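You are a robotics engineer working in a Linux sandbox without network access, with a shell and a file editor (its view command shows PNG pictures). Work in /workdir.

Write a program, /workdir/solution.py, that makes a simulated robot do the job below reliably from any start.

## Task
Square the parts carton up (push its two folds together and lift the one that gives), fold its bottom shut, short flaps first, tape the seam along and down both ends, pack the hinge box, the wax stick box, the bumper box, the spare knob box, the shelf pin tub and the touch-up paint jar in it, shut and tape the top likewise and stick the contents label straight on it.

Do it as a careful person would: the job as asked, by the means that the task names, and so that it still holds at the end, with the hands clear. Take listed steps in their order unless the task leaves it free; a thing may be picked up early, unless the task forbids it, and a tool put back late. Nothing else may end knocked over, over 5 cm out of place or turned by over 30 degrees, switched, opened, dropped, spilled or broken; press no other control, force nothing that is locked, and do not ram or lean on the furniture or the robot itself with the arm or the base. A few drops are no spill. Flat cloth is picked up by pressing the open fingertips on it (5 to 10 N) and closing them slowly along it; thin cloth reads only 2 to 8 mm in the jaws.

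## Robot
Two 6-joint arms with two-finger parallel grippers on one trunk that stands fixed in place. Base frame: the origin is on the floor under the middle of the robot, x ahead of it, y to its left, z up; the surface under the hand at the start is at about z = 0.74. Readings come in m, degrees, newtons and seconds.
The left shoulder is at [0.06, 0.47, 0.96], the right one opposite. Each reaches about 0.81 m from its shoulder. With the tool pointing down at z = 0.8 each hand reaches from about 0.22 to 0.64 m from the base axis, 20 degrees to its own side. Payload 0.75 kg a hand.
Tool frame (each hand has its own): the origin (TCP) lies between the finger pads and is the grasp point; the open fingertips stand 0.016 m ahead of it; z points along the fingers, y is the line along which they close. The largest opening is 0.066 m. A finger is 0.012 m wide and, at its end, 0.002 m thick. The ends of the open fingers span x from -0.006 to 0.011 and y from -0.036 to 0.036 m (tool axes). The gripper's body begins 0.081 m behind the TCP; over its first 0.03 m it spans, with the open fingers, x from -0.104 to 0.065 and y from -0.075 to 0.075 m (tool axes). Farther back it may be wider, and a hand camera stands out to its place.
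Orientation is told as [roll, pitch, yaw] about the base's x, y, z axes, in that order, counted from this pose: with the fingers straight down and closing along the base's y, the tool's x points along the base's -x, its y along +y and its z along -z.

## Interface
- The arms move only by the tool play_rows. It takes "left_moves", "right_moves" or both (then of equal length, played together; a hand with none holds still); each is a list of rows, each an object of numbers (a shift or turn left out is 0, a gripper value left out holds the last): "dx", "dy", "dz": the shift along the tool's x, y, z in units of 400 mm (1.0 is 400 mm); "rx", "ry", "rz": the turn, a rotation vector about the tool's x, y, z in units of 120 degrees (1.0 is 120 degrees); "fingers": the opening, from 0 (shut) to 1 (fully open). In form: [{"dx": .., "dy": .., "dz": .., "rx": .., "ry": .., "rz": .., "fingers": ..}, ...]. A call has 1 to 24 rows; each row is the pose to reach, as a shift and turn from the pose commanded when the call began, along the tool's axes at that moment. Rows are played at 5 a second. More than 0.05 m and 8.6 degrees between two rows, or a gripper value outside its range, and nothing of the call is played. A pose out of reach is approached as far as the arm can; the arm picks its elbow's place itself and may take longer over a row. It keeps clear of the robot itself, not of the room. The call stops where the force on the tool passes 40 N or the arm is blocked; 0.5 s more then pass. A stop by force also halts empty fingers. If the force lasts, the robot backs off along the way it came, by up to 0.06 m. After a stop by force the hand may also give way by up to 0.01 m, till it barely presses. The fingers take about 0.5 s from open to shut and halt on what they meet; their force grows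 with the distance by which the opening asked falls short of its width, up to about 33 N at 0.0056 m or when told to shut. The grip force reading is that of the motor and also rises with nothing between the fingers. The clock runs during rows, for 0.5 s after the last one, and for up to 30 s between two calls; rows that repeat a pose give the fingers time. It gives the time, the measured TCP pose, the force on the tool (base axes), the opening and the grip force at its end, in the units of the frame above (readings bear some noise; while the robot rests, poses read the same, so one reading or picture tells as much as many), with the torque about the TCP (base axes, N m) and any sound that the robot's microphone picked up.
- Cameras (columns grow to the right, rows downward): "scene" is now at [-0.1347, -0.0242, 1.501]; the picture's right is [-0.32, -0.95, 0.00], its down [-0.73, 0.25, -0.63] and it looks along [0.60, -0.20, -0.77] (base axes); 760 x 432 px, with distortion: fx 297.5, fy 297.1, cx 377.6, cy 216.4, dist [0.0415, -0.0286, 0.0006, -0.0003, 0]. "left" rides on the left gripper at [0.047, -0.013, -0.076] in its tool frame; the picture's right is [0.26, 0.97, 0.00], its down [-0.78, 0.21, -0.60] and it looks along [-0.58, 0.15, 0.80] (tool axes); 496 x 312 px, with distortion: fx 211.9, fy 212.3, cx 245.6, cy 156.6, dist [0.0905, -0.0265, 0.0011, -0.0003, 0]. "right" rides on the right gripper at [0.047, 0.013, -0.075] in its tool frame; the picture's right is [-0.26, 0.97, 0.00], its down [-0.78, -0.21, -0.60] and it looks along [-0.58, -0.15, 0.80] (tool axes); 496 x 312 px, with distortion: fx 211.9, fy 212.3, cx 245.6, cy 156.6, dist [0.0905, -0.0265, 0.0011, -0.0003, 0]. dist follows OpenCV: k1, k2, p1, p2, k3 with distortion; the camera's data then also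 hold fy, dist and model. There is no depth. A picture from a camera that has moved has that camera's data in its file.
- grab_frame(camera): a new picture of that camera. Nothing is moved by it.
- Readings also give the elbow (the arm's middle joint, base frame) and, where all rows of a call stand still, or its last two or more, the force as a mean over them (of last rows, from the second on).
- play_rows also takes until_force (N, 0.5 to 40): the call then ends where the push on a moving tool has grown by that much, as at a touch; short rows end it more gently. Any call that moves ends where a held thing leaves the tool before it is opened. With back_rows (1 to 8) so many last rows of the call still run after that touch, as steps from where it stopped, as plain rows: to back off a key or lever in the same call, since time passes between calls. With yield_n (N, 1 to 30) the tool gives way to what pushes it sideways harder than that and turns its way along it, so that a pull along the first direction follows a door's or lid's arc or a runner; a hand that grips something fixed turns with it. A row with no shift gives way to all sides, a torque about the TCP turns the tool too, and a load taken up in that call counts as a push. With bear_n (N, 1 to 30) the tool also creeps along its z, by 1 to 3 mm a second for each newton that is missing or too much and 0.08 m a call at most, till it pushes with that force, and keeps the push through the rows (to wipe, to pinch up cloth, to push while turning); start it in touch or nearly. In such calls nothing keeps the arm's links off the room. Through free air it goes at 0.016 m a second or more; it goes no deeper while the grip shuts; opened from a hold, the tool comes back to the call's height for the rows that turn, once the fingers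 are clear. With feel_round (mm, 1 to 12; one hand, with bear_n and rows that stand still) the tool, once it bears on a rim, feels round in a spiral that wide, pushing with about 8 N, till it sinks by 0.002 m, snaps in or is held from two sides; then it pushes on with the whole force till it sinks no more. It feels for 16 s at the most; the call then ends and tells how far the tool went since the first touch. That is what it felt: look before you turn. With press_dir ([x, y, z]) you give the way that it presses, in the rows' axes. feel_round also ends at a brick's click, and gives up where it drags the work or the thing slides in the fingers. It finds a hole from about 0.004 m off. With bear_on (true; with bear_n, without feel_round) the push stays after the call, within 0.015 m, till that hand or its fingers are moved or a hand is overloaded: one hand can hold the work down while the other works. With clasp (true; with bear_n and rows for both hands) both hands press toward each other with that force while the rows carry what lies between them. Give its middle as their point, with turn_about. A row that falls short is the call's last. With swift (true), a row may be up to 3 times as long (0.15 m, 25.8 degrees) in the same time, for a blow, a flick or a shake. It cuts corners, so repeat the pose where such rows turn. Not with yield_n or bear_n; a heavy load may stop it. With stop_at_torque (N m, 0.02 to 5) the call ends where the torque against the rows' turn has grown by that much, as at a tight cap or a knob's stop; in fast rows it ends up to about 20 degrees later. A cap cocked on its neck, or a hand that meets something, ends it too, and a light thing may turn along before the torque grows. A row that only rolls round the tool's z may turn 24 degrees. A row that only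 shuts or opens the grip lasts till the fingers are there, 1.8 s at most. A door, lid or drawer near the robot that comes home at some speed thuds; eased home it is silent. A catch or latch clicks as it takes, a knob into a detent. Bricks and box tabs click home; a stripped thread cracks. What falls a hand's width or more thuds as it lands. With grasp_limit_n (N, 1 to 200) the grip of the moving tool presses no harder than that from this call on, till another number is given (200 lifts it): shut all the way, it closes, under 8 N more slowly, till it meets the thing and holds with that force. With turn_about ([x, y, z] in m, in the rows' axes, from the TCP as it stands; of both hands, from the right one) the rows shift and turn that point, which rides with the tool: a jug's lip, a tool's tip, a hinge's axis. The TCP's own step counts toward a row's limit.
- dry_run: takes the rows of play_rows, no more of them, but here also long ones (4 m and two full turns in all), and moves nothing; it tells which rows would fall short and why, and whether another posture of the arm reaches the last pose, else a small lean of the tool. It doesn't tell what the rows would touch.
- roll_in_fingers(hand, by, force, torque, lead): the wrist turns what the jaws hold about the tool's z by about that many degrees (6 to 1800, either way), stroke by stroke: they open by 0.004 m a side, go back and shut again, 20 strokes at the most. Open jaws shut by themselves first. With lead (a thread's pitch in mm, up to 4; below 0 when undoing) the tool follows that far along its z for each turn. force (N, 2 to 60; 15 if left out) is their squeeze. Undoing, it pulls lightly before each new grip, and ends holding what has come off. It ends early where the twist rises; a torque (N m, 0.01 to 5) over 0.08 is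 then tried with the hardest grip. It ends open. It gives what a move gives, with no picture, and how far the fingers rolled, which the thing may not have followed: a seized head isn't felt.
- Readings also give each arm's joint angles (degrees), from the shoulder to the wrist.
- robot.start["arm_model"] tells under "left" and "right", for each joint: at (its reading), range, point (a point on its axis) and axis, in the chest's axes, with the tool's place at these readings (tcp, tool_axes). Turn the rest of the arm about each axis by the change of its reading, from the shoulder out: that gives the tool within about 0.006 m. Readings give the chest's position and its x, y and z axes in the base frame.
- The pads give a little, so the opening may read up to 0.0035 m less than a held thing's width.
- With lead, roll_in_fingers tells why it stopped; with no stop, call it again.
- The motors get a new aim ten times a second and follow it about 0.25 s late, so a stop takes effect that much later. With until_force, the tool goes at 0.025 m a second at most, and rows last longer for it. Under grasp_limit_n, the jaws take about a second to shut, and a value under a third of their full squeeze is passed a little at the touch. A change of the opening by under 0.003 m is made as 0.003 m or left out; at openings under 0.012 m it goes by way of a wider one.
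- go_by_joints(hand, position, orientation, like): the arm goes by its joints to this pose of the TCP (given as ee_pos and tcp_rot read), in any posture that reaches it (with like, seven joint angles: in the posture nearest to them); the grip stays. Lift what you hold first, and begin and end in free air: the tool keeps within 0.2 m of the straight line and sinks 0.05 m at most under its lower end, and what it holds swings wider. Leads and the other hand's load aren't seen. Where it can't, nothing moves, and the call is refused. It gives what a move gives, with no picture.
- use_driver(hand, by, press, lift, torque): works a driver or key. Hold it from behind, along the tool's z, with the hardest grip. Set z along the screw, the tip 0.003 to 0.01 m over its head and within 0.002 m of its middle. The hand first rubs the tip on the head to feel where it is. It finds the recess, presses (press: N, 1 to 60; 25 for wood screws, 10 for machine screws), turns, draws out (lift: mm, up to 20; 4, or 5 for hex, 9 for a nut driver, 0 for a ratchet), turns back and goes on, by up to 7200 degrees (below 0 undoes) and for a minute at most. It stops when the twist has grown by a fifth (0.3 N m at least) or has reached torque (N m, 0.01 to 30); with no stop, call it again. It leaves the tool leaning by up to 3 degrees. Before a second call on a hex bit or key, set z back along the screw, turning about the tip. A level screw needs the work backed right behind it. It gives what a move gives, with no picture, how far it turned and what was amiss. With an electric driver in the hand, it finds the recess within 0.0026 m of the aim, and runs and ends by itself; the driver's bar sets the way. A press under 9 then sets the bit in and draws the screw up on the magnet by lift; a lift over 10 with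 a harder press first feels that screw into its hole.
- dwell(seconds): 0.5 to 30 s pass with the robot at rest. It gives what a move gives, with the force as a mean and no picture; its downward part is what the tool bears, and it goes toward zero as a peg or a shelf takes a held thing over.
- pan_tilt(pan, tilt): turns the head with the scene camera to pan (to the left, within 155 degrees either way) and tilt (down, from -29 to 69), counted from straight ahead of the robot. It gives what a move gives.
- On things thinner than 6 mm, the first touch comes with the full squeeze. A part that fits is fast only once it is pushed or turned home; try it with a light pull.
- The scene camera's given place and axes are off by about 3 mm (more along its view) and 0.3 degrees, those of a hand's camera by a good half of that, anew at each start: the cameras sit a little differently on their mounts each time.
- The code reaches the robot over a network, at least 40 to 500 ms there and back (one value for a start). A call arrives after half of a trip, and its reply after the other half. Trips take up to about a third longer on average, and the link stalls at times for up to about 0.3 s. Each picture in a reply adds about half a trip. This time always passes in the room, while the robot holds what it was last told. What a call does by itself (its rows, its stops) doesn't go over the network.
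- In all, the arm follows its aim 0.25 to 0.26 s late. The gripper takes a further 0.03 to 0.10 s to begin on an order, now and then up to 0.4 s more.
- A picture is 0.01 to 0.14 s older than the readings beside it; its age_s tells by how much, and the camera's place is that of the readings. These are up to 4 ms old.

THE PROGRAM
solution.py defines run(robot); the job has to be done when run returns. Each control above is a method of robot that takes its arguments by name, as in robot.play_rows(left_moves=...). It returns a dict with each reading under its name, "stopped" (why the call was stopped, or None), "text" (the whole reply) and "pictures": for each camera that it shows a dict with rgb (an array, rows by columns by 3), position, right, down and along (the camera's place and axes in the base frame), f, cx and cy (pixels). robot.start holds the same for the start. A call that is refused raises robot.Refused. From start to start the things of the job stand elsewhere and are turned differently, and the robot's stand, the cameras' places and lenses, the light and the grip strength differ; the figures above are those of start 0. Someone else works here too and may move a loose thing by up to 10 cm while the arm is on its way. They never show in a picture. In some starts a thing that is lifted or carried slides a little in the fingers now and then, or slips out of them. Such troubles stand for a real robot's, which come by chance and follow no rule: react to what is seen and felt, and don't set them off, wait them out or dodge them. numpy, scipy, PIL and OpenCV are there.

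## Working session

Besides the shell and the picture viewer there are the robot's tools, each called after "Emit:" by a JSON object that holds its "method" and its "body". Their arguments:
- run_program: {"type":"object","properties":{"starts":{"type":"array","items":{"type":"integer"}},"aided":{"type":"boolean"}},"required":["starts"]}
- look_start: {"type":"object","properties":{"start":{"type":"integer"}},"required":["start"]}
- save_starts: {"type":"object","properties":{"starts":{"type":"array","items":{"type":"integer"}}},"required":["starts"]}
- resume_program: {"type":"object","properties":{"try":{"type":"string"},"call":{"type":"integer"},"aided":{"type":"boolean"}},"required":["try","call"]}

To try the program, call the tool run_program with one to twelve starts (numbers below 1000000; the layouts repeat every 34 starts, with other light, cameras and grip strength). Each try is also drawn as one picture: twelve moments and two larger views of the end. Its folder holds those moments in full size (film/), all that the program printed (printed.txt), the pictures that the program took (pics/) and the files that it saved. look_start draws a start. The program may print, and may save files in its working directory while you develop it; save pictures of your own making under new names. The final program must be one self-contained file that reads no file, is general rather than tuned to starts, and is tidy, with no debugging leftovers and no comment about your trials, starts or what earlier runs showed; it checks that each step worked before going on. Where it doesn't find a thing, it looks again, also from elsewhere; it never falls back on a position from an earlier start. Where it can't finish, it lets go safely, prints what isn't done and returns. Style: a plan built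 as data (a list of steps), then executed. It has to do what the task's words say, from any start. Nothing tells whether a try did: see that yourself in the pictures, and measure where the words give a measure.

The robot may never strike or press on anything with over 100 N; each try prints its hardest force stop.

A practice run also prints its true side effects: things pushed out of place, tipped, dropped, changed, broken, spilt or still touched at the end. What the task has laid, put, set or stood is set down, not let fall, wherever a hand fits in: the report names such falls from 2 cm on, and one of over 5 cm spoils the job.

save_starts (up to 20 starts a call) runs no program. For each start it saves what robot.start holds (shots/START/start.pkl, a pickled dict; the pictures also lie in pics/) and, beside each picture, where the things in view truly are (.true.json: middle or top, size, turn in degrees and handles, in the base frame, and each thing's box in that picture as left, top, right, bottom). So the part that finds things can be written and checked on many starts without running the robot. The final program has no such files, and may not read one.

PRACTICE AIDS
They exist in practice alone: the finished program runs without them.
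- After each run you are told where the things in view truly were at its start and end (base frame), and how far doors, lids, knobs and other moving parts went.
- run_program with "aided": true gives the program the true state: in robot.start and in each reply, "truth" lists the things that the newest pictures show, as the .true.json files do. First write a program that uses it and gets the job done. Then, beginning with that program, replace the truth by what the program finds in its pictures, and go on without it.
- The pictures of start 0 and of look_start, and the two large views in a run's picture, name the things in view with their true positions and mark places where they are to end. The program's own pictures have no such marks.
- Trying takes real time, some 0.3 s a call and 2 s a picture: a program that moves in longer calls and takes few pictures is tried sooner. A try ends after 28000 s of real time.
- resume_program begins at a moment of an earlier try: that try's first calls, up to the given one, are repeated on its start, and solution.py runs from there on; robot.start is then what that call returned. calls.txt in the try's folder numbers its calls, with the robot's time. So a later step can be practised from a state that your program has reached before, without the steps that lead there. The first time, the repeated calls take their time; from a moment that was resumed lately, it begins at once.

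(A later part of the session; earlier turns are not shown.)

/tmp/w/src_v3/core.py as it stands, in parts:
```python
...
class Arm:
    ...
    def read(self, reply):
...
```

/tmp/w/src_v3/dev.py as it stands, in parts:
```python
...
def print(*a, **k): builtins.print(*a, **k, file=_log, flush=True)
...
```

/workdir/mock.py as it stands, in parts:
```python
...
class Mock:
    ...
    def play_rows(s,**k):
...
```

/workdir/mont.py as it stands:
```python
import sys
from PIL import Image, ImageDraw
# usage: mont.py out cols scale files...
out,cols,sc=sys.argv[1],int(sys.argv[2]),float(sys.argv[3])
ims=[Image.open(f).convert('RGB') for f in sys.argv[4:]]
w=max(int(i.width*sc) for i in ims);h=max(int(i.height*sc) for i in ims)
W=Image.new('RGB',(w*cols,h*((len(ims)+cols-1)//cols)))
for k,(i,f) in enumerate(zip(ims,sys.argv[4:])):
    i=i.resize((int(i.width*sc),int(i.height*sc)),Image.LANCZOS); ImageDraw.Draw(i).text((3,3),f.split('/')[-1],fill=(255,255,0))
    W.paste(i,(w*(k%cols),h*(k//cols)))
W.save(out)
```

```bash
cd /workdir && P=runs/111_start407/pics && python3 mont.py /tmp/w/m.png 3 1 $P/650_left.png $P/655_left.png $P/659_left.png $P/622_left.png $P/681_left.png $P/174_scene.png $P/163_left.png $P/168_left.png $P/178_left.png && cat src/things.py | sed -n 1,130p
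```

```text
# ---------------------------------------------------------------- the other things of the job

HINGES, WAX, BUMPERS, KNOB, TUB, JAR = ("hinge box", "wax stick box", "bumper box", "spare knob box", "shelf pin tub",
                                        "touch-up paint jar")
ITEMS = {HINGES: ("blue", (0.078, 0.044, 0.040)), WAX: ("orange", (0.075, 0.032, 0.022)), BUMPERS: ("yellow", (0.062, 0.040, 0.020)),
         KNOB: ("green", (0.046, 0.042, 0.040)), TUB: ("grey", (0.041, 0.041, 0.034)), JAR: ("dark", (0.041, 0.041, 0.042))}


class Item:
    """A thing to pack: the middle of its underside and the direction of its length."""

    def __init__(self, name, foot, yaw, size=None):
        self.name, self.foot, self.yaw = name, np.array(foot, float), yaw
        self.tint, self.round = ITEMS[name][0], name in (TUB, JAR)
        self.size = vec(*ITEMS[name][1]) if size is None else size

    @property
    def upright(self):
        return bool(self.size[2] == ITEMS[self.name][1][2])

    def on_its_side(self):
        return Item(self.name, self.foot, self.yaw, self.size[[0, 2, 1]])

    def blocks(self):
        middle = self.foot + self.size[2] / 2 * Z
        if self.round:
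            return [block(middle, self.size * [0.92, 0.38, 1], rot(Z, a)) for a in (0, 45, 90, 135)]
        return [block(middle, self.size, rot(Z, self.yaw))]

    def points(self):
        if self.round:
            return np.vstack([ring(self.foot, 0.019), ring(self.foot + self.size[2] * Z, 0.0205)])
        return corners(self.blocks()[0])

    def symmetries(self):
        turns = range(0, 360, 20) if self.round else range(0, 360, 90 if self.name == KNOB else 180)
        return [Item(self.name, self.foot, wrap(self.yaw + turn), self.size[[1, 0, 2]] if turn % 180 == 90 else self.size) for turn in turns]

    def fingers(self, spare):
        return min(1.0, (self.size[1] + spare) / FULL_OPENING)

    def grip(self, tilt, along=0.0):
        """Tool pose in the item's frame, closing across it and leaning back along it by tilt."""
        return vec(along, 0, max(0.0195, self.size[2] - 0.015)), rot(Y, -tilt) @ DOWN

    def balls(self, grip):
        r = min(self.size[1:]) / 2
        reach = self.size / 2 - r
        centres = np.array([vec(x, y, self.size[2] / 2) for x in (-reach[0], 0, reach[0]) for y in (-reach[1], reach[1])])
        return np.column_stack([(centres - grip[0]) @ grip[1], np.full(len(centres), 1.15 * r)])


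Berth = namedtuple("Berth", "first last across level tilts offset")
BERTHS = {WAX: Berth(-0.066, -0.079, 0.004, 0.007, (-12, -6), 0.0225), BUMPERS: Berth(0.072, 0.086, -0.008, 0.007, (36, 42), -0.016),
          HINGES: Berth(0.002, 0.002, -0.042, 0.006, (8, 14, 20), 0), JAR: Berth(-0.025, -0.025, 0.042, 0.005, (4, 11, 17), 0),
          TUB: Berth(0.042, 0.025, 0.042, 0.006, (20, 26), 0), KNOB: Berth(0.002, 0.002, -0.042, 0.046, (8, 14, 21), 0)}


def packing_grips(item):
    return [item.grip(tilt, BERTHS[item.name].offset) for tilt in BERTHS[item.name].tilts]


def square_grips(item):
    return [item.grip(tilt) for tilt in (0, 15, -15, 28, -28, 40, 50)]


def slanting_grips(item):
    """Grips for the edge of an arm's reach: the item rights itself between the fingers."""
    return [(p + abs(side) * 0.0002 * Z, rot(Z, turn) @ rot(X, side) @ axes)
            for p, axes in map(item.grip, (20, 35, 48, 60)) for turn in (-30, -15, 0, 15, 30) for side in (-14, 0, 14)]


LABEL, LABEL_LEVEL, LABEL_ACROSS = vec(0.114, 0.076), TABLE + 0.075, 0.044
PINCH = vec(-0.047, 0.013, 0)


class Feeder:
    """The label feeder, given by the middle of its label and the direction from the label's free edge inward."""

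    def __init__(self, middle, yaw, level):
        self.middle, self.yaw, self.axes = vec(*middle[:2], level), yaw, rot(Z, yaw)

    def blocks(self):
        return [block(self.middle + self.axes @ vec(0.026, 0, -0.0375), (0.12, 0.12, 0.075), self.axes)]

    def label_blocks(self):
        return [block(self.middle, (*LABEL, 0.002), self.axes)]


ROLLER, HUB, RIM, GUN_LEVEL = vec(0.2355, -0.0348, 0), vec(0.128, 0.0286, 0.024), vec(0.128, 0.0795, -0.029), TABLE + 0.029
GUN_RED = np.vstack([ring(HUB, 0.0353)] + [corners(block((0.0075, 0, 0), (0.1245, *size))) for size in ((0.018, 0.027), (0.011, 0.034))])
GUN_ROLL = np.vstack([ring(HUB * [1, 1, side], 0.0525) for side in (1, -1)])
GUN_HULL = np.vstack([GUN_ROLL * [1, 1, 0.029 / 0.024], GUN_RED[18:], corners(block(ROLLER, (0.025, 0.025, 0.05)))])
GUN_GRIP = (vec(0.056, 0, 0.003), aim(0, 90, 180))
GUN_BALLS = np.array([(x, 0, 0, 0.018) for x in np.linspace(-0.05, 0.08, 6)]
                     + [(*(HUB * [1, 1, 0] + 0.025 * heading(a)), 0.03) for a in range(0, 360, 60)]
                     + [(0.2376, -0.0348, z, 0.0125) for z in (-0.016, 0, 0.016)] + [(0.2, -0.02, 0, 0.02)])


def in_tool(balls, grip):
    return np.column_stack([(balls[:, :3] - grip[0]) @ grip[1], balls[:, 3]])


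GUN_HELD = in_tool(GUN_BALLS, GUN_GRIP)


GUN_RESTS = (0, 0), (-90, -21), (-90, 47), (90, 7), (180, 0)


class Gun:
    """The tape gun on the bench: the middle of its handle, a level direction, its roll about that and its spin about its own axle.

    It belongs on its side, with neither roll nor spin; after a fall it may stand on edge or lie on its other side."""

    def __init__(self, handle, yaw, roll=0, spin=0):
        self.yaw, self.roll, self.spin = yaw, roll, spin
        self.axes = rot(Z, yaw) @ rot(X, roll) @ rot(Z, spin)
        self.handle = vec(*handle[:2], TABLE - (GUN_HULL @ self.axes[2]).min())

    def at(self, points):
        return self.handle + points @ self.axes.T

    def blocks(self):
        return [block(self.handle + self.axes @ centre, size, self.axes)
                for centre, size in ((vec(0.01, 0, 0), (0.14, 0.02, 0.036)), (vec(0.165, 0.017, 0), (0.17, 0.125, 0.058)))]
```

View /tmp/w/m.png

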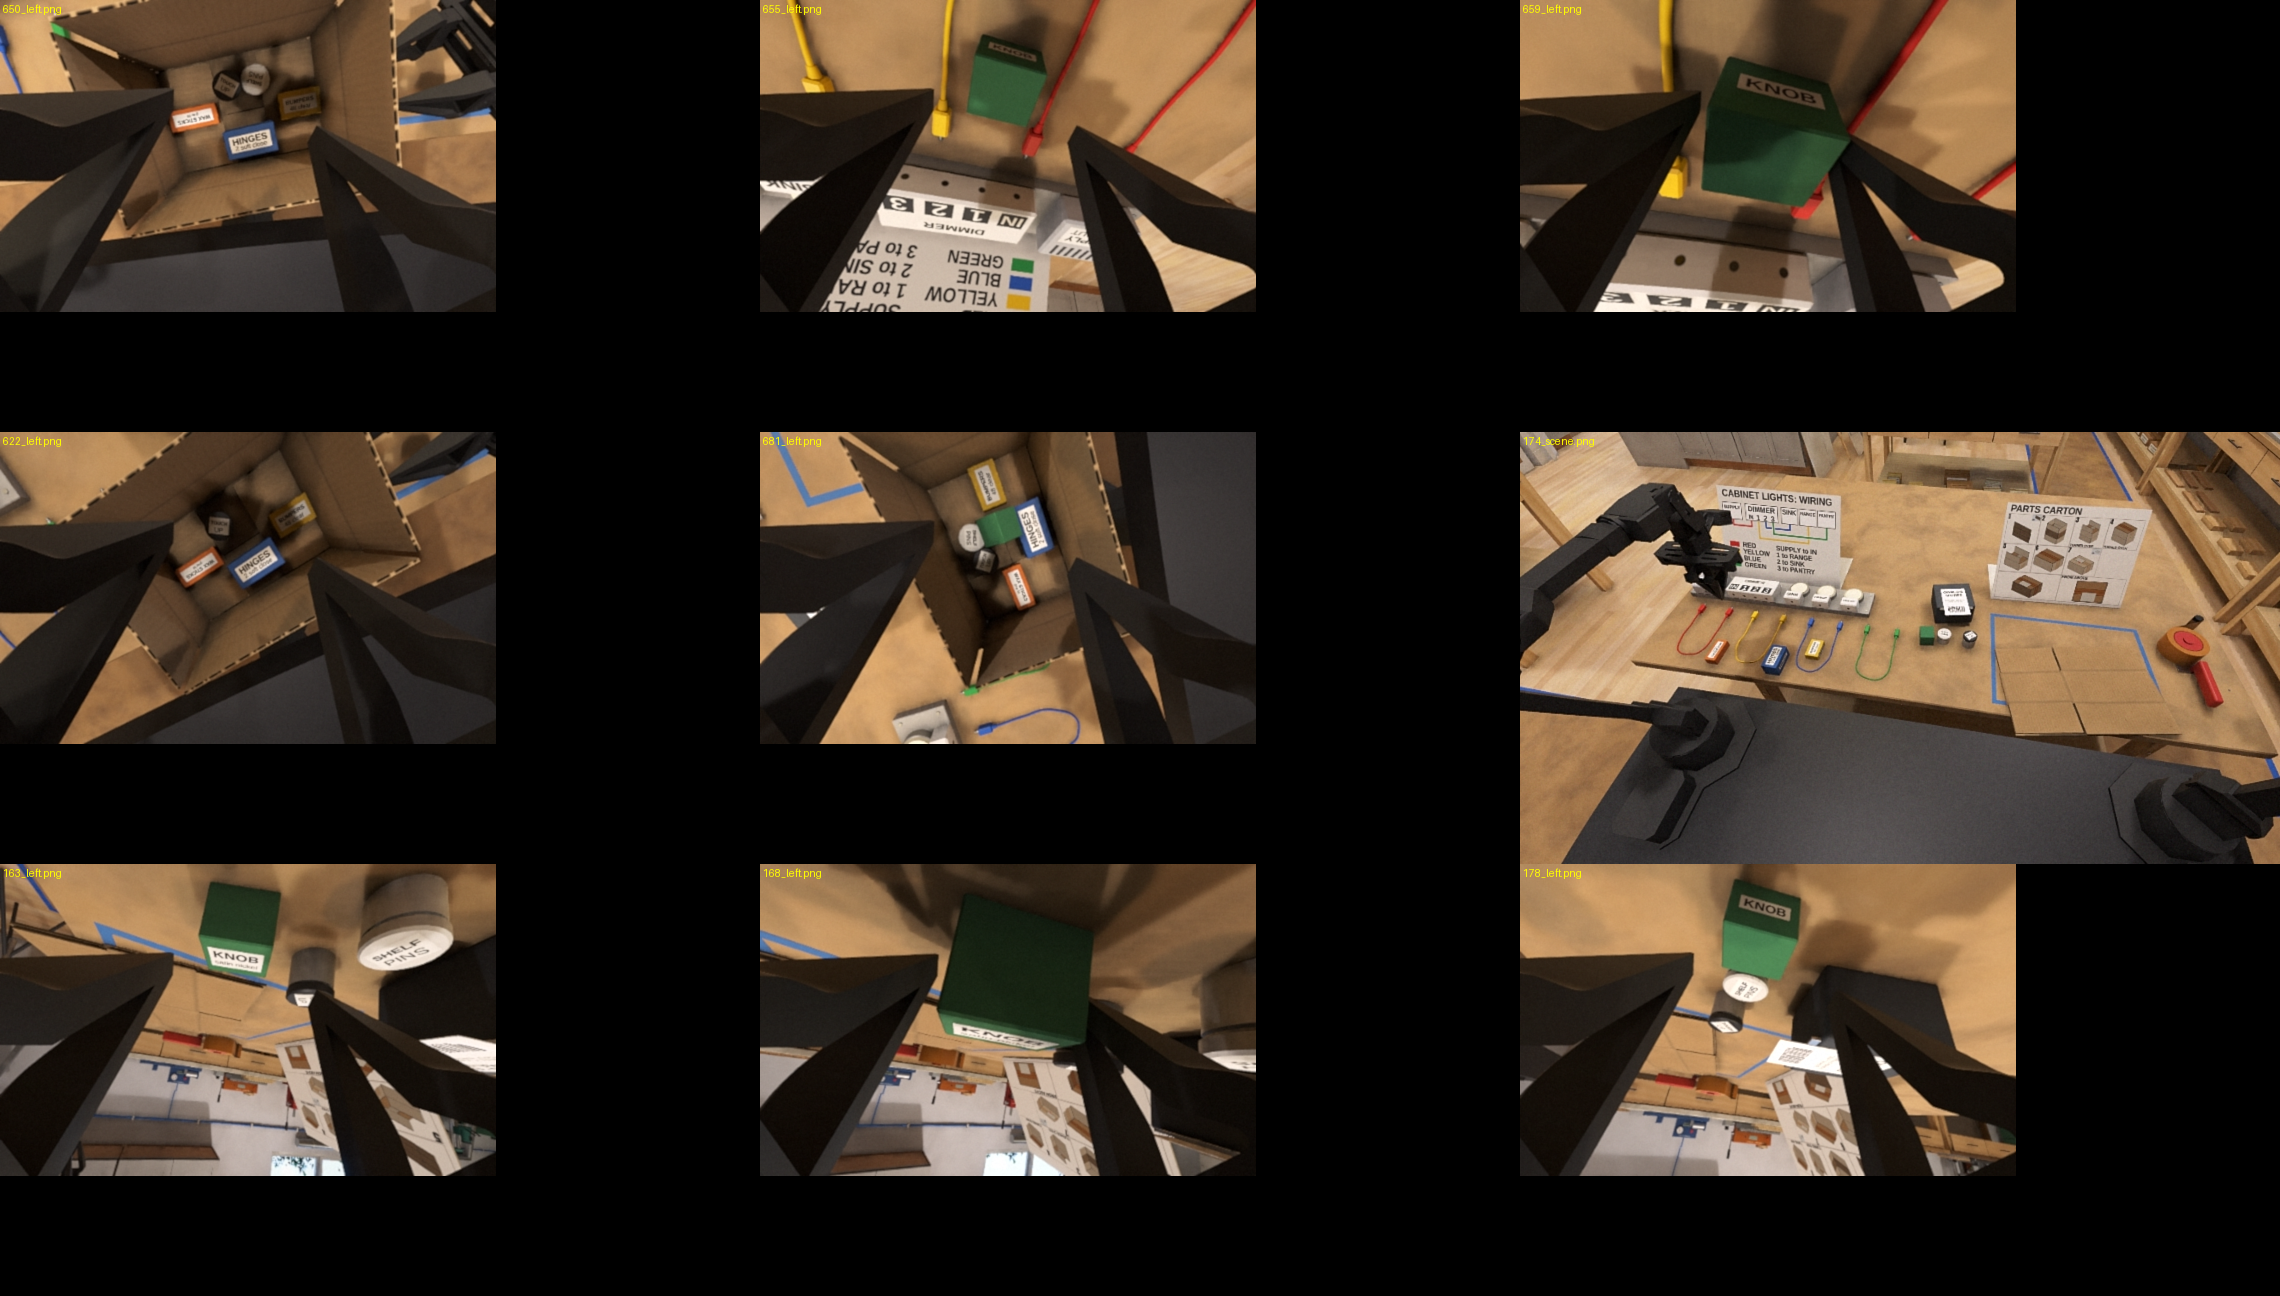

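```bash
cd /workdir && cat > solution.py <<'E'
from PIL import Image
def run(robot):
    s = robot.start
    print({k: s[k] for k in ('left_ee_pos','left_tcp_rot','left_opening','left_grip_force','left_contact_force','stopped')})
    print(s['text'][:600])
    r = robot.grab_frame(camera='left')
    print([(t.get('name'), t.get('middle'), t.get('turn')) if isinstance(t, dict) else t for t in r.get('truth', [])][:12])
E
```

```text
(no output)
```

Emit:
{"method": "resume_program", "body": {"try": "111_start407", "call": 636, "aided": true}}

```text
start 407: the program ran to its end; ended at 1209 s after 1 calls; force stops 0; side effects: none; picture: runs/112_start407/film.png
truly, at the start (base frame, m): parts carton middle [0.381, -0.318, 0.742], turned -80.0 degrees; hinge box middle [0.355, 0.038, 0.76], turned -95.0 degrees; parts carton inside top [0.337, -0.326, 0.828], turned -80.0 degrees; wax stick box middle [0.352, -0.092, 0.751], turned -91.0 degrees; bumper box middle [0.422, 0.002, 0.75], turned -91.0 degrees; spare knob box middle [0.423, -0.078, 0.76], turned 20.0 degrees; shelf pin tub middle [0.506, -0.024, 0.757], turned 84.0 degrees; touch-up paint jar middle [0.504, -0.101, 0.761], turned -49.0 degrees; contents label middle [0.607, -0.045, 0.815], turned -78.0 degrees; green light lead middle [0.396, 0.17, 0.743]; green plug middle [0.506, 0.122, 0.747], turned -90.0 degrees; green plug middle [0.506, 0.218, 0.747], turned -90.0 degrees; label feeder middle [0.633, -0.039, 0.777], turned -78.0 degrees; parts carton left bottom flap middle [0.286, -0.299, 0.749], turned to 0.0 degrees (shut 90.0, open 0.0); parts carton front bottom flap middle [0.289, -0.334, 0.742], turned to 0.0 degrees (shut 90.0, open 0.0); parts carton left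 wall middle [0.375, -0.284, 0.749], turned to 2.0 degrees (shut 90.0, open 0.0)
truly, at the end (base frame, m): parts carton middle [0.45, -0.023, 0.792], turned -85.0 degrees; hinge box middle [0.319, -0.038, 0.765], turned -84.0 degrees; parts carton inside top [0.364, -0.031, 0.748], turned -85.0 degrees; wax stick box middle [0.362, 0.046, 0.758], turned 95.0 degrees; bumper box middle [0.365, -0.119, 0.757], turned -86.0 degrees; spare knob box middle [0.329, -0.036, 0.805], turned 6.0 degrees; shelf pin tub middle [0.406, -0.055, 0.763], turned 68.0 degrees; touch-up paint jar middle [0.401, -0.012, 0.764], turned -136.0 degrees; contents label middle [0.607, -0.045, 0.815], turned -78.0 degrees; parts carton right top flap middle [0.375, -0.152, 0.882], turned to 0.0 degrees (shut 90.0, open 0.0); parts carton right wall middle [0.375, -0.152, 0.792], turned to 89.6 degrees (shut 90.0, open 0.0); parts carton back top flap middle [0.277, -0.039, 0.886], turned to -0.1 degrees (shut 90.0, open 0.0); parts carton back wall middle [0.278, -0.039, 0.792], turned to 90.4 degrees (shut 90.0, open 0.0); parts carton back bottom flap middle [0.321, -0.036, 0.742], turned to 90.0 degrees (shut 90.0, open 0.0); parts carton front top flap middle [0.451, -0.023, 0.886], turned to -0.8 degrees (shut 90.0, open 0.0); parts carton front bottom flap middle [0.407, -0.027, 0.742], turned to 90.0 degrees (shut 90.0, open 0.0)
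truly, parts that move: parts carton left bottom flap turns from 90 (shut) to 0 (open) degrees: 0 at the start, 0 to 139.3 on the way, 89.7 at the end; parts carton front bottom flap turns from 90 (shut) to 0 (open) degrees: 0 at the start, 0 to 90.3 on the way, 90 at the end; parts carton left wall turns from 90 (shut) to 0 (open) degrees: 2 at the start, 2 to 135 on the way, 89.6 at the end; parts carton back bottom flap turns from 90 (shut) to 0 (open) degrees: 0 at the start, 0 to 90.3 on the way, 90 at the end; parts carton back wall turns from 90 (shut) to 0 (open) degrees: 178 at the start, 45 to 178 on the way, 90.4 at the end; parts carton left top flap turns from 90 (shut) to 0 (open) degrees: 0 at the start, 0 to 0 on the way, 0 at the end; parts carton front top flap turns from 90 (shut) to 0 (open) degrees: 0 at the start, -0.8 to 1.2 on the way, -0.8 at the end; parts carton back top flap turns from 90 (shut) to 0 (open) degrees: 0 at the start, -0.2 to 0.2 on the way, -0.1 at the end
{'left_ee_pos': [0.3334, -0.0403, 0.8426], 'left_tcp_rot': [-17.4, -7.7, -87.7], 'left_opening': 0.0499, 'left_grip_force': 0.1, 'left_contact_force': [7.3, -10.8, 1.5], 'stopped': 'stopped in row 4 (left hand): the held thing left the tool; the commanded pose is now the measured one'}
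time_s: 1208.5
left_ee_pos: [0.3334, -0.0403, 0.8426]
left_tcp_rot: [-17.4, -7.7, -87.7]
left_contact_force: [7.3, -10.8, 1.5]
left_ft_torque: [0.27, 0.07, -0.11]
left_opening: 0.0499
left_grip_force: 0.1
left_joint angles: [55.4, 58.8, 0.0, 37.5, 18.7, 87.0, -35.1]
left_elbow: [0.2231, 0.233, 1.065]
right_ee_pos: [0.3828, -0.206, 0.8419]
right_tcp_rot: [83.9, -54.4, 13.1]
right_contact_force: [-0.4, -0.4, 0.5]
right_ft_torque: [0.0, 0.01, 0.03]
right_opening: 0.0558
right_grip_force: 0.1
right_joint angles: [10.7, 44.0, 0.0, 115.3, 91.1, 85.7, -123.8]
right_elbow: [0.3071, -0.4229, 1.135]
lef
[('parts carton', None, None), ('hinge box', None, None), ('parts carton inside', None, None), ('wax stick box', None, None), ('bumper box', None, None), ('spare knob box', None, None), ('shelf pin tub', None, None), ('touch-up paint jar', None, None), ('contents label', None, None), ('parts carton right top flap', None, None), ('parts carton right wall', None, None), ('parts carton back top flap', None, None)]
```

```bash
cd /workdir && ls runs/112_start407 runs/112_start407/pics; python3 mont.py /tmp/w/m.png 2 1.5 $(ls runs/112_start407/pics/*left.png | tail -2)
```

```text
runs/112_start407:
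calls.txt
film
film.png
pics
printed.txt
solution.py

runs/112_start407/pics:
698_left.json
698_left.png
```

View /tmp/w/m.png

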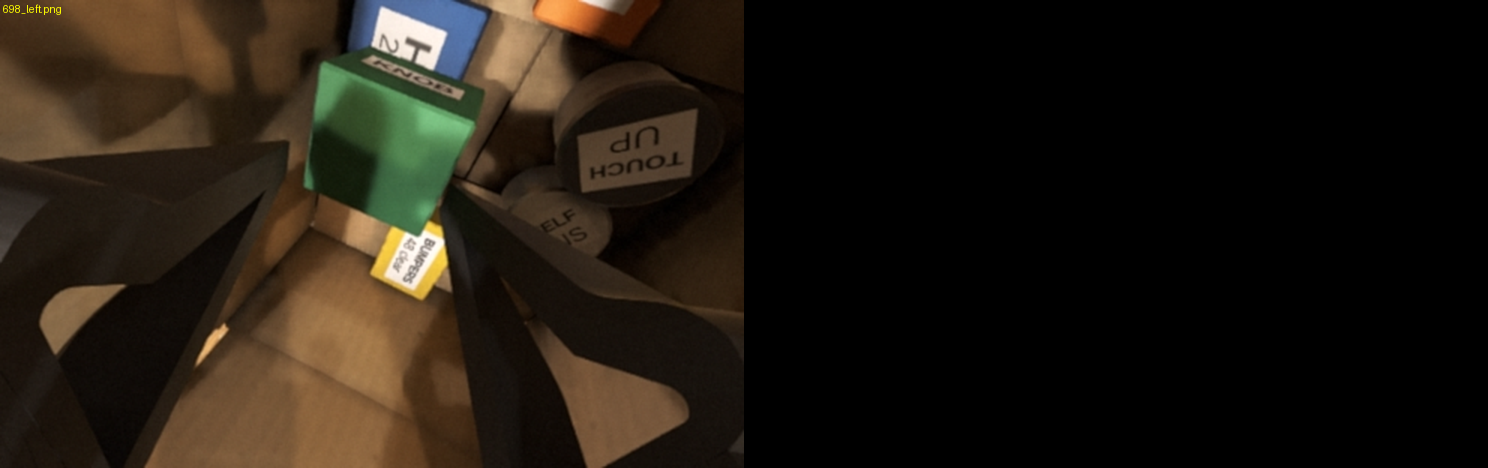

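```bash
cd /workdir && sed -n 1,60p src/dev.py | cut -c1-220; cat > solution.py <<'E'
import numpy as np
from scipy.spatial.transform import Rotation
def run(robot):
    s = robot.start
    def knob(r):
        return [{k: v for k, v in t.items() if k != 'box'} for t in r.get('truth', []) if 'knob' in t['name']]
    print(knob(robot.grab_frame(camera='left')))
    R = Rotation.from_euler("xyz", s["left_tcp_rot"], degrees=True).as_matrix() @ np.diag([-1.0, 1.0, -1.0])
    d = R.T @ np.array([0.008, 0.0, 0.15]) / 0.4
    r = robot.play_rows(left_moves=[dict(dx=d[0]*k/5, dy=d[1]*k/5, dz=d[2]*k/5) for k in (1,2,3,4,5,5,5)])
    print(r['stopped'], r['left_ee_pos'], r['left_opening'], [l for l in r['text'].splitlines() if l.startswith('heard')])
    print(knob(robot.grab_frame(camera='left')))
    r = robot.dwell(seconds=3)
    print([l for l in r['text'].splitlines() if l.startswith('heard')], knob(robot.grab_frame(camera='left')))
E
```

```text
import builtins, pickle, os, json, glob, time, warnings
warnings.simplefilter('ignore')
np.set_printoptions(precision=4, suppress=True, linewidth=170)
_log = open('log.txt', 'w')
def print(*a, **k): builtins.print(*a, **k, file=_log, flush=True)
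TRUTH = {}
_call = Rig.call
def _dev_call(self, name, **kw):
    self.n = getattr(self, 'n', 0) + 1
    try: r = _call(self, name, **kw)
    except self.robot.Refused as e:
        print('   >> REFUSED', self.n, name, str(e)[:200], np.round(kw.get('like', [])), np.degrees(self.arm[kw.get('hand', 'left')].angles).round()); raise
    self.fresh = {t['name'].replace('parts carton ', ''): t for t in r.get('truth', []) or []}
    TRUTH.update(self.fresh)
    if 'left_ee_pos' in r:
        odd = [l for l in r["text"].split("\n") if not l.startswith(("time_s", "left_", "right_", "chest", "head", "left joints", "right joints", "truth", "stops so far"))]
        if odd: print("   >>", self.n, [o[:150] for o in odd])
    return r
Rig.call = _dev_call
def carton(g, tag=''):
    T = g.fresh; s = f'#{g.n} {tag} '
    if 'parts carton' in T: t = T['parts carton']; s += f"C{t['centre']} y{t['yaw']:.0f} t{t['tilt']} "
    for n, t in sorted(T.items(), key=lambda a: a[0].split()[1:]):
        if 'now' in t and (abs(t['now']) > 2.5 or 'wall' in n) and not (n == 'back wall' and 'left wall' in T): s += ''.join(w[0] for w in n.split()[:2]) + f"={t['now']:.0f} "
    print(s)
def show(g, h, tag=''):
    a = g.arm[h]
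    print(f"#{g.n} {tag} {h[0]} p{a.pose[0].round(3)} e{((a.pose[0] - a.target[0]) * 1000).round(0)} dq{np.degrees(a.q - a.goal).round(1)} F{a.force.round(0)} o{a.opening}")
def start_id(robot):
    return int(os.getcwd().split('start')[-1].split('_')[0]) if 'start' in os.getcwd() else int(os.environ.get('START', 0))
def flat_frame():
    """A = middle of left fold on the table, u = along walls to the right fold, a = toward the top flaps"""
    f = TRUTH['front bottom flap']; u = -unit(f['axis']); a = unit(np.cross(Z, u))
    m = np.array(f['pivot']) + 0.051 * a; m[2] = TABLE
    return m - 0.12 * u, u, a
def watch(g, n=8, dt=0.5):
    for k in range(n): g.call('dwell', seconds=dt); carton(g, f"t={g.reply['time_s']:.1f}")
def keepview(g, cam, name):
    v = g.look(cam); pickle.dump(v.__dict__, open(f'view_{name}.pkl', 'wb')); return v
def box_truth(g, say=True):
    """centre, u (left->right wall), a (bottom->top), m (front->back wall) from whatever is in view"""
    T = g.fresh; th = np.radians(next((T[n]['now'] if n != 'back wall' else 180 - T[n]['now'] for n in ('left wall', 'right wall', 'back wall') if n in T), 90))
    e = 0.1725 * vec(np.cos(th), 0, np.sin(th)); P, Q = [], []
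    mid = {'front': -e / 2, 'back': e / 2, 'left': vec(-0.1225, 0, 0), 'right': vec(0.1225, 0, 0)}
    for n, t in T.items():
        w = n.split()
        if n == 'parts carton': P.append(mid['front']); Q.append(t['centre'])
        elif w[-1] == 'wall': P.append(mid[w[0]]); Q.append(t['centre'])
        elif w[-1] == 'flap': P.append(mid[w[0]] + vec(0, (0.051 if w[0] in ('front', 'back') else 0.047) * (1 if w[1] == 'top' else -1), 0)); Q.append(t['pivot'])
    if len(P) < 3 and say: return
    P, Q = np.array(P), np.array(Q); r, res = Rotation.align_vectors(Q - Q.mean(0), P - P.mean(0)); R = r.as_matrix()
    c = Q.mean(0) - R @ P.mean(0)
    if say: print(f'   box c{c.round(3)} u{R[:,0].round(2)} a{R[:,1].round(2)} th{np.degrees(th):.0f} n{len(P)} res{res*1000:.1f}')
    return c, R[:, 0], R[:, 1], R[:, 2], np.degrees(th)
_follow = Rig.follow
def _dev_follow(self, paths, *a, **k):
    n = len(next(iter(paths.values()))); gap = 1
    for i in range(n):
        B = [self.balls(h, paths[h][i] if h in paths else None) for h in HANDS]; gap = min(gap, gap_between(*B))
        B = [self.balls(h, paths[h][i] if h in paths else None, as_read=True) for h in HANDS]
```

Emit:
{"method": "resume_program", "body": {"try": "111_start407", "call": 636, "aided": true}}

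```text
start 407: the program ran to its end; ended at 1214 s after 5 calls; force stops 0; side effects: none; picture: runs/113_start407/film.png
truly, at the start (base frame, m): parts carton middle [0.381, -0.318, 0.742], turned -80.0 degrees; hinge box middle [0.355, 0.038, 0.76], turned -95.0 degrees; parts carton inside top [0.337, -0.326, 0.828], turned -80.0 degrees; wax stick box middle [0.352, -0.092, 0.751], turned -91.0 degrees; bumper box middle [0.422, 0.002, 0.75], turned -91.0 degrees; spare knob box middle [0.423, -0.078, 0.76], turned 20.0 degrees; shelf pin tub middle [0.506, -0.024, 0.757], turned 84.0 degrees; touch-up paint jar middle [0.504, -0.101, 0.761], turned -49.0 degrees; contents label middle [0.607, -0.045, 0.815], turned -78.0 degrees; green light lead middle [0.396, 0.17, 0.743]; green plug middle [0.506, 0.122, 0.747], turned -90.0 degrees; green plug middle [0.506, 0.218, 0.747], turned -90.0 degrees; label feeder middle [0.633, -0.039, 0.777], turned -78.0 degrees; parts carton left bottom flap middle [0.286, -0.299, 0.749], turned to 0.0 degrees (shut 90.0, open 0.0); parts carton front bottom flap middle [0.289, -0.334, 0.742], turned to 0.0 degrees (shut 90.0, open 0.0); parts carton left wall middle [0.375, -0.284, 0.749], turned to 2.0 degrees (shut 90.0, open 0.0)
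truly, at the end (base frame, m): parts carton middle [0.45, -0.023, 0.792], turned -85.0 degrees; hinge box middle [0.319, -0.038, 0.765], turned -84.0 degrees; parts carton inside top [0.364, -0.031, 0.748], turned -85.0 degrees; wax stick box middle [0.362, 0.046, 0.758], turned 95.0 degrees; bumper box middle [0.365, -0.119, 0.757], turned -86.0 degrees; spare knob box middle [0.329, -0.036, 0.805], turned 6.0 degrees; shelf pin tub middle [0.406, -0.055, 0.763], turned 68.0 degrees; touch-up paint jar middle [0.401, -0.012, 0.764], turned -136.0 degrees; parts carton right top flap middle [0.375, -0.152, 0.882], turned to 0.0 degrees (shut 90.0, open 0.0); parts carton right wall middle [0.375, -0.152, 0.792], turned to 89.6 degrees (shut 90.0, open 0.0); parts carton back top flap middle [0.277, -0.039, 0.886], turned to -0.1 degrees (shut 90.0, open 0.0); parts carton front top flap middle [0.451, -0.023, 0.886], turned to -0.8 degrees (shut 90.0, open 0.0); parts carton right bottom flap middle [0.371, -0.109, 0.745], turned to 89.7 degrees (shut 90.0, open 0.0); parts carton left top flap middle [0.353, 0.09, 0.882], turned to 0.0 degrees (shut 90.0, open 0.0); parts carton back wall middle [0.278, -0.039, 0.792], turned to 90.4 degrees (shut 90.0, open 0.0); parts carton left wall middle [0.353, 0.09, 0.792], turned to 89.6 degrees (shut 90.0, open 0.0)
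truly, parts that move: parts carton left bottom flap turns from 90 (shut) to 0 (open) degrees: 0 at the start, 0 to 0 on the way, 0 at the end; parts carton front bottom flap turns from 90 (shut) to 0 (open) degrees: 0 at the start, 0 to 90 on the way, 90 at the end; parts carton left wall turns from 90 (shut) to 0 (open) degrees: 2 at the start, 2 to 89.6 on the way, 89.6 at the end; parts carton right top flap turns from 90 (shut) to 0 (open) degrees: 0 at the start, 0 to 0 on the way, 0 at the end; parts carton right wall turns from 90 (shut) to 0 (open) degrees: 89.6 at the start, 89.6 to 89.6 on the way, 89.6 at the end; parts carton back top flap turns from 90 (shut) to 0 (open) degrees: -0.1 at the start, -0.1 to -0.1 on the way, -0.1 at the end; parts carton back wall turns from 90 (shut) to 0 (open) degrees: 90.4 at the start, 90.4 to 90.4 on the way, 90.4 at the end; parts carton back bottom flap turns from 90 (shut) to 0 (open) degrees: 90 at the start, 90 to 90 on the way, 90 at the end
[{'name': 'spare knob box', 'centre': [0.329, -0.036, 0.805], 'size': [0.046, 0.042, 0.04], 'yaw': 6.0, 'tilt': 177, 'foot_top_z': [0.784, 0.826]}]
None [0.3356, -0.0398, 0.9285] 0.0499 []
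[{'name': 'spare knob box', 'centre': [0.329, -0.036, 0.805], 'size': [0.046, 0.042, 0.04], 'yaw': 6.0, 'tilt': 177, 'foot_top_z': [0.784, 0.826]}]
[] [{'name': 'spare knob box', 'centre': [0.329, -0.036, 0.805], 'size': [0.046, 0.042, 0.04], 'yaw': 6.0, 'tilt': 177, 'foot_top_z': [0.784, 0.826]}]
```

```bash
cd /workdir && cat > solution.py <<'E'
def run(robot):
    s = robot.start
    def knob(r):
        return [{k: v for k, v in t.items() if k != 'box'} for t in r.get('truth', []) if 'knob' in t['name']]
    print({k: s[k] for k in ('left_ee_pos','left_tcp_rot','left_opening','left_grip_force','stopped')}, [l for l in s['text'].splitlines() if l.startswith('heard')])
    print(knob(s))
    print(knob(robot.grab_frame(camera='left')))
    r = robot.dwell(seconds=3)
    print([l for l in r['text'].splitlines() if l.startswith('heard')], knob(robot.grab_frame(camera='left')))
E
grep -n "def view_from" -A22 src/world.py; grep -n "def transfer" -A45 src/world.py
```

```text
260:    def view_from(self, hand, eye, point):
261-        """Take a picture of a point with a hand's camera from about the place `eye`."""
262-        now, room, options = self.arm[hand].goal, self.gauge(hand, FULL_OPENING), []
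263-        along = unit(point - eye)
264-        for spin in range(0, 360, 20):
265-            R = rot(along, spin) @ frame(along, np.cross(Z + 0.01 * X, along)) @ frame(CAMERA_AXIS[hand], Y).T
266-            try:
267-                first = ik(hand, eye - R @ CAMERA_PLACE[hand], R)
268-            except OutOfReach:
269-                continue
270-            options += [(np.abs(q - now).sum(), q) for q in (first, other_wrist(first))
271-                        if joint_margin(q) > 8 and room(q) > 0.025]
272-        if not options:
273-            raise OutOfReach(f"the {hand} camera cannot look from {np.round(eye, 2)}")
274-        self.transfer(hand, min(options, key=lambda option: option[0])[1], 1)
275-        self.call("dwell", seconds=0.5)
276-        return self.look(hand)
192:    def transfer(self, hand, q, fingers=None):
193-        """Bring the arm to joint angles q through free air."""
194-        arm = self.arm[hand]
195-        if fingers is not None and fingers * FULL_OPENING < arm.opening - 0.003:
196-            self.grip(hand, fingers, 2)
197-        room = self.gauge(hand, arm.opening if fingers is None else fingers * FULL_OPENING)
198-        for count in (0, 30, 80, 80):
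199-            ends = [(self.balls(hand, s)[0], min(room(s), 0.03) - 0.003) for s in (arm.goal, q)]
200-
201-            def fits(s):
202-                centres = self.balls(hand, s)[0]
203-                return room(s) >= min([0.03] + [least + 0.15 * np.abs(centres - end).max() for end, least in ends])
204-
205-            def free(a, b):
206-                n = int(np.abs(self.balls(hand, a)[0] - self.balls(hand, b)[0]).max() / 0.015 + np.abs(a - b).max() / 0.2) + 2
207-                return all(fits(a + (b - a) * k / n) for k in sorted(range(1, n), key=lambda k: -(k & -k)))
208-
209-            way = shortest_way([arm.goal, q] + list(filter(fits, way_points(hand, arm.goal, q, self.rng, count))), free)
210-            if way and all(self.leg(hand, b, fingers) for b in way[1:]):
211-                return
212-        raise Trouble(f"the {hand} arm finds no free way")
213-
214-    def leg(self, hand, q, fingers):
215-        """Go straight by the joints; where the wrist is nearly straight, rows cannot tell the joints' way."""
216-        path = self.swing_path(hand, q)
217-        bent = [abs(s[4]) > 0.2 for s in [self.arm[hand].goal] + path]
218-        first = 0
219-        while first < len(path):
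220-            last = first + 1
221-            if bent[first] and bent[last]:
222-                while last < len(path) and bent[last + 1]:
223-                    last += 1
224-                went = self.follow({hand: path[first:last]}, {hand: fingers})
225-            else:
226-                while last < len(path) and not bent[last] and (last < first + 6 or abs(path[last - 1][4]) < 0.12):
227-                    last += 1
228-                went = self.by_joints(hand, path[last - 1])
229-                if went is None:
230-                    went = self.follow({hand: path[first:last]}, {hand: fingers})
231-            if not went or np.abs(self.arm[hand].q - self.arm[hand].goal).max() > 0.3:
232-                self.arm[hand].goal = self.arm[hand].q
233-                return False
234-            first = last
235-        if fingers is not None and abs(fingers * FULL_OPENING - self.arm[hand].opening) > 0.004:
236-            self.grip(hand, fingers, 2)
237-        return True
```

Emit:
{"method": "resume_program", "body": {"try": "111_start407", "call": 637, "aided": true}}

```text
start 407: the program ran to its end; ended at 1215 s after 3 calls; force stops 0; side effects: none; picture: runs/114_start407/film.png
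truly, at the start (base frame, m): parts carton middle [0.381, -0.318, 0.742], turned -80.0 degrees; hinge box middle [0.355, 0.038, 0.76], turned -95.0 degrees; parts carton inside top [0.337, -0.326, 0.828], turned -80.0 degrees; wax stick box middle [0.352, -0.092, 0.751], turned -91.0 degrees; bumper box middle [0.422, 0.002, 0.75], turned -91.0 degrees; spare knob box middle [0.423, -0.078, 0.76], turned 20.0 degrees; shelf pin tub middle [0.506, -0.024, 0.757], turned 84.0 degrees; touch-up paint jar middle [0.504, -0.101, 0.761], turned -49.0 degrees; contents label middle [0.607, -0.045, 0.815], turned -78.0 degrees; green light lead middle [0.396, 0.17, 0.743]; green plug middle [0.506, 0.122, 0.747], turned -90.0 degrees; green plug middle [0.506, 0.218, 0.747], turned -90.0 degrees; label feeder middle [0.633, -0.039, 0.777], turned -78.0 degrees; parts carton left bottom flap middle [0.286, -0.299, 0.749], turned to 0.0 degrees (shut 90.0, open 0.0); parts carton front bottom flap middle [0.289, -0.334, 0.742], turned to 0.0 degrees (shut 90.0, open 0.0); parts carton left wall middle [0.375, -0.284, 0.749], turned to 2.0 degrees (shut 90.0, open 0.0)
truly, at the end (base frame, m): parts carton middle [0.45, -0.023, 0.792], turned -85.0 degrees; hinge box middle [0.319, -0.038, 0.765], turned -84.0 degrees; bumper box middle [0.365, -0.119, 0.757], turned -86.0 degrees; spare knob box middle [0.329, -0.036, 0.805], turned 6.0 degrees; shelf pin tub middle [0.406, -0.055, 0.763], turned 68.0 degrees; touch-up paint jar middle [0.401, -0.012, 0.764], turned -136.0 degrees; contents label middle [0.607, -0.045, 0.815], turned -78.0 degrees; parts carton right top flap middle [0.375, -0.152, 0.882], turned to 0.0 degrees (shut 90.0, open 0.0); parts carton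 right wall middle [0.375, -0.152, 0.792], turned to 89.6 degrees (shut 90.0, open 0.0); parts carton back top flap middle [0.277, -0.039, 0.886], turned to -0.1 degrees (shut 90.0, open 0.0); parts carton right bottom flap middle [0.371, -0.109, 0.745], turned to 89.7 degrees (shut 90.0, open 0.0); parts carton front top flap middle [0.451, -0.023, 0.886], turned to -0.8 degrees (shut 90.0, open 0.0); parts carton left top flap middle [0.353, 0.09, 0.882], turned to 0.0 degrees (shut 90.0, open 0.0); parts carton back wall middle [0.278, -0.039, 0.792], turned to 90.4 degrees (shut 90.0, open 0.0); parts carton back bottom flap middle [0.321, -0.036, 0.742], turned to 90.0 degrees (shut 90.0, open 0.0); parts carton front bottom flap middle [0.407, -0.027, 0.742], turned to 90.0 degrees (shut 90.0, open 0.0)
truly, parts that move: parts carton left bottom flap turns from 90 (shut) to 0 (open) degrees: 0 at the start, 0 to 0 on the way, 0 at the end; parts carton front bottom flap turns from 90 (shut) to 0 (open) degrees: 0 at the start, 0 to 90 on the way, 90 at the end; parts carton left wall turns from 90 (shut) to 0 (open) degrees: 2 at the start, 2 to 2 on the way, 2 at the end; parts carton right top flap turns from 90 (shut) to 0 (open) degrees: 0 at the start, 0 to 0 on the way, 0 at the end; parts carton right wall turns from 90 (shut) to 0 (open) degrees: 89.6 at the start, 89.6 to 89.6 on the way, 89.6 at the end; parts carton back top flap turns from 90 (shut) to 0 (open) degrees: -0.1 at the start, -0.1 to -0.1 on the way, -0.1 at the end; parts carton back wall turns from 90 (shut) to 0 (open) degrees: 90.4 at the start, 90.4 to 90.4 on the way, 90.4 at the end; parts carton back bottom flap turns from 90 (shut) to 0 (open) degrees: 90 at the start, 90 to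 90 on the way, 90 at the end
{'left_ee_pos': [0.3443, -0.0388, 0.9937], 'left_tcp_rot': [-16.8, -18.4, -87.4], 'left_opening': 0.0499, 'left_grip_force': 0.1, 'stopped': None} []
[{'name': 'spare knob box', 'centre': [0.329, -0.036, 0.805], 'size': [0.046, 0.042, 0.04], 'yaw': 6.0, 'tilt': 177, 'foot_top_z': [0.784, 0.826]}]
[{'name': 'spare knob box', 'centre': [0.329, -0.036, 0.805], 'size': [0.046, 0.042, 0.04], 'yaw': 6.0, 'tilt': 177, 'foot_top_z': [0.784, 0.826]}]
[] [{'name': 'spare knob box', 'centre': [0.329, -0.036, 0.805], 'size': [0.046, 0.042, 0.04], 'yaw': 6.0, 'tilt': 177, 'foot_top_z': [0.784, 0.826]}]
```

Emit:
{"method": "resume_program", "body": {"try": "111_start407", "call": 639, "aided": true}}

```text
start 407: the program ran to its end; ended at 1222 s after 3 calls; force stops 0; side effects: none; picture: runs/115_start407/film.png
truly, at the start (base frame, m): parts carton middle [0.381, -0.318, 0.742], turned -80.0 degrees; hinge box middle [0.355, 0.038, 0.76], turned -95.0 degrees; parts carton inside top [0.337, -0.326, 0.828], turned -80.0 degrees; wax stick box middle [0.352, -0.092, 0.751], turned -91.0 degrees; bumper box middle [0.422, 0.002, 0.75], turned -91.0 degrees; spare knob box middle [0.423, -0.078, 0.76], turned 20.0 degrees; shelf pin tub middle [0.506, -0.024, 0.757], turned 84.0 degrees; touch-up paint jar middle [0.504, -0.101, 0.761], turned -49.0 degrees; contents label middle [0.607, -0.045, 0.815], turned -78.0 degrees; green light lead middle [0.396, 0.17, 0.743]; green plug middle [0.506, 0.122, 0.747], turned -90.0 degrees; green plug middle [0.506, 0.218, 0.747], turned -90.0 degrees; label feeder middle [0.633, -0.039, 0.777], turned -78.0 degrees; parts carton left bottom flap middle [0.286, -0.299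, 0.749], turned to 0.0 degrees (shut 90.0, open 0.0); parts carton front bottom flap middle [0.289, -0.334, 0.742], turned to 0.0 degrees (shut 90.0, open 0.0); parts carton left wall middle [0.375, -0.284, 0.749], turned to 2.0 degrees (shut 90.0, open 0.0)
truly, at the end (base frame, m): parts carton middle [0.45, -0.023, 0.792], turned -85.0 degrees; hinge box middle [0.319, -0.038, 0.765], turned -84.0 degrees; parts carton inside top [0.364, -0.031, 0.748], turned -85.0 degrees; wax stick box middle [0.362, 0.046, 0.758], turned 95.0 degrees; bumper box middle [0.365, -0.119, 0.757], turned -86.0 degrees; spare knob box middle [0.329, -0.036, 0.805], turned 6.0 degrees; shelf pin tub middle [0.406, -0.055, 0.763], turned 68.0 degrees; touch-up paint jar middle [0.401, -0.012, 0.764], turned -136.0 degrees; contents label middle [0.607, -0.045, 0.815], turned -78.0 degrees; parts carton right top flap middle [0.375, -0.152, 0.882], turned to 0.0 degrees (shut 90.0, open 0.0); parts carton right wall middle [0.375, -0.152, 0.792], turned to 89.6 degrees (shut 90.0, open 0.0); parts carton right bottom flap middle [0.371, -0.109, 0.745], turned to 89.7 degrees (shut 90.0, open 0.0); parts carton front top flap middle [0.451, -0.023, 0.886], turned to -0.8 degrees (shut 90.0, open 0.0); parts carton back top flap middle [0.277, -0.039, 0.886], turned to -0.1 degrees (shut 90.0, open 0.0); parts carton left top flap middle [0.353, 0.09, 0.882], turned to 0.0 degrees (shut 90.0, open 0.0); parts carton back wall middle [0.278, -0.039, 0.792], turned to 90.4 degrees (shut 90.0, open 0.0)
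truly, parts that move: parts carton left bottom flap turns from 90 (shut) to 0 (open) degrees: 0 at the start, 0 to 0 on the way, 0 at the end; parts carton front bottom flap turns from 90 (shut) to 0 (open) degrees: 0 at the start, 0 to 90 on the way, 90 at the end; parts carton left wall turns from 90 (shut) to 0 (open) degrees: 2 at the start, 2 to 2 on the way, 2 at the end; parts carton right top flap turns from 90 (shut) to 0 (open) degrees: 0 at the start, 0 to 0 on the way, 0 at the end; parts carton right wall turns from 90 (shut) to 0 (open) degrees: 89.6 at the start, 89.6 to 89.6 on the way, 89.6 at the end; parts carton back top flap turns from 90 (shut) to 0 (open) degrees: -0.1 at the start, -0.1 to -0.1 on the way, -0.1 at the end; parts carton back wall turns from 90 (shut) to 0 (open) degrees: 90.4 at the start, 90.4 to 90.4 on the way, 90.4 at the end; parts carton back bottom flap turns from 90 (shut) to 0 (open) degrees: 90 at the start, 90 to 90 on the way, 90 at the end
{'left_ee_pos': [0.3691, -0.0209, 1.0309], 'left_tcp_rot': [-9.2, 21.5, 52.4], 'left_opening': 0.0659, 'left_grip_force': 0.0, 'stopped': None} []
[{'name': 'spare knob box', 'centre': [0.329, -0.036, 0.805], 'size': [0.046, 0.042, 0.04], 'yaw': 6.0, 'tilt': 177, 'foot_top_z': [0.784, 0.826]}]
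[{'name': 'spare knob box', 'centre': [0.329, -0.036, 0.805], 'size': [0.046, 0.042, 0.04], 'yaw': 6.0, 'tilt': 177, 'foot_top_z': [0.784, 0.826]}]
[] [{'name': 'spare knob box', 'centre': [0.329, -0.036, 0.805], 'size': [0.046, 0.042, 0.04], 'yaw': 6.0, 'tilt': 177, 'foot_top_z': [0.784, 0.826]}]
```

```bash
cd /workdir && ls runs/115_start407/pics; python3 mont.py /tmp/w/m.png 2 2 $(ls runs/115_start407/pics/*left.png | head -1) runs/111_start407/pics/681_left.png; python3 - <<'E'
import json
for f in ('runs/111_start407/pics/681_left.json','runs/111_start407/pics/659_left.json'): print(open(f).read()[:500])
E
grep -c grab runs/111_start407/calls.txt; ls runs/111_start407/pics/*.png | wc -l; grep grab runs/111_start407/calls.txt | awk '{printf "%s ", $1}'
```

```text
702_left.json
702_left.png
704_left.json
704_left.png
{"position": [0.3595, -0.0325, 1.1169], "right": [-0.934, 0.354, -0.0476], "down": [0.334, 0.9128, 0.2352], "along": [0.1267, 0.2038, -0.9708], "f": 211.9, "cx": 245.6, "cy": 156.6, "fy": 212.3, "dist": [0.0905, -0.0265, 0.0011, -0.0003, 0], "model": "radial", "age_s": 0.025}
{"position": [0.3904, 0.6286, 0.8352], "right": [-0.1405, 0.9901, -0.0013], "down": [0.7115, 0.1018, 0.6953], "along": [0.6885, 0.0968, -0.7187], "f": 211.9, "cx": 245.6, "cy": 156.6, "fy": 212.3, "dist": [0.0905, -0.0265, 0.0011, -0.0003, 0], "model": "radial", "age_s": 0.042}
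165
168
4 7 10 13 16 19 22 26 29 32 37 40 43 46 50 53 56 61 64 67 70 73 76 80 92 97 100 110 114 119 131 136 140 145 149 153 165 171 176 190 196 199 203 209 222 229 237 240 241 243 246 247 252 265 268 269 278 287 289 290 291 300 312 313 319 330 331 332 339 344 346 357 359 362 363 366 385 386 407 408 419 425 428 432 435 436 445 457 458 466 469 472 475 491 492 499 503 506 512 526 527 530 534 537 540 556 557 560 564 567 570 581 582 587 590 593 596 609 610 614 618 621 624 640 641 642 650 660 661 671 680 681 690 699 700 701 709 714 716 727 729 732 733 736 753 754 774 775 785 791 794 798 802 805 806 814 824 825 828 831 840 844 845 872 873 
```

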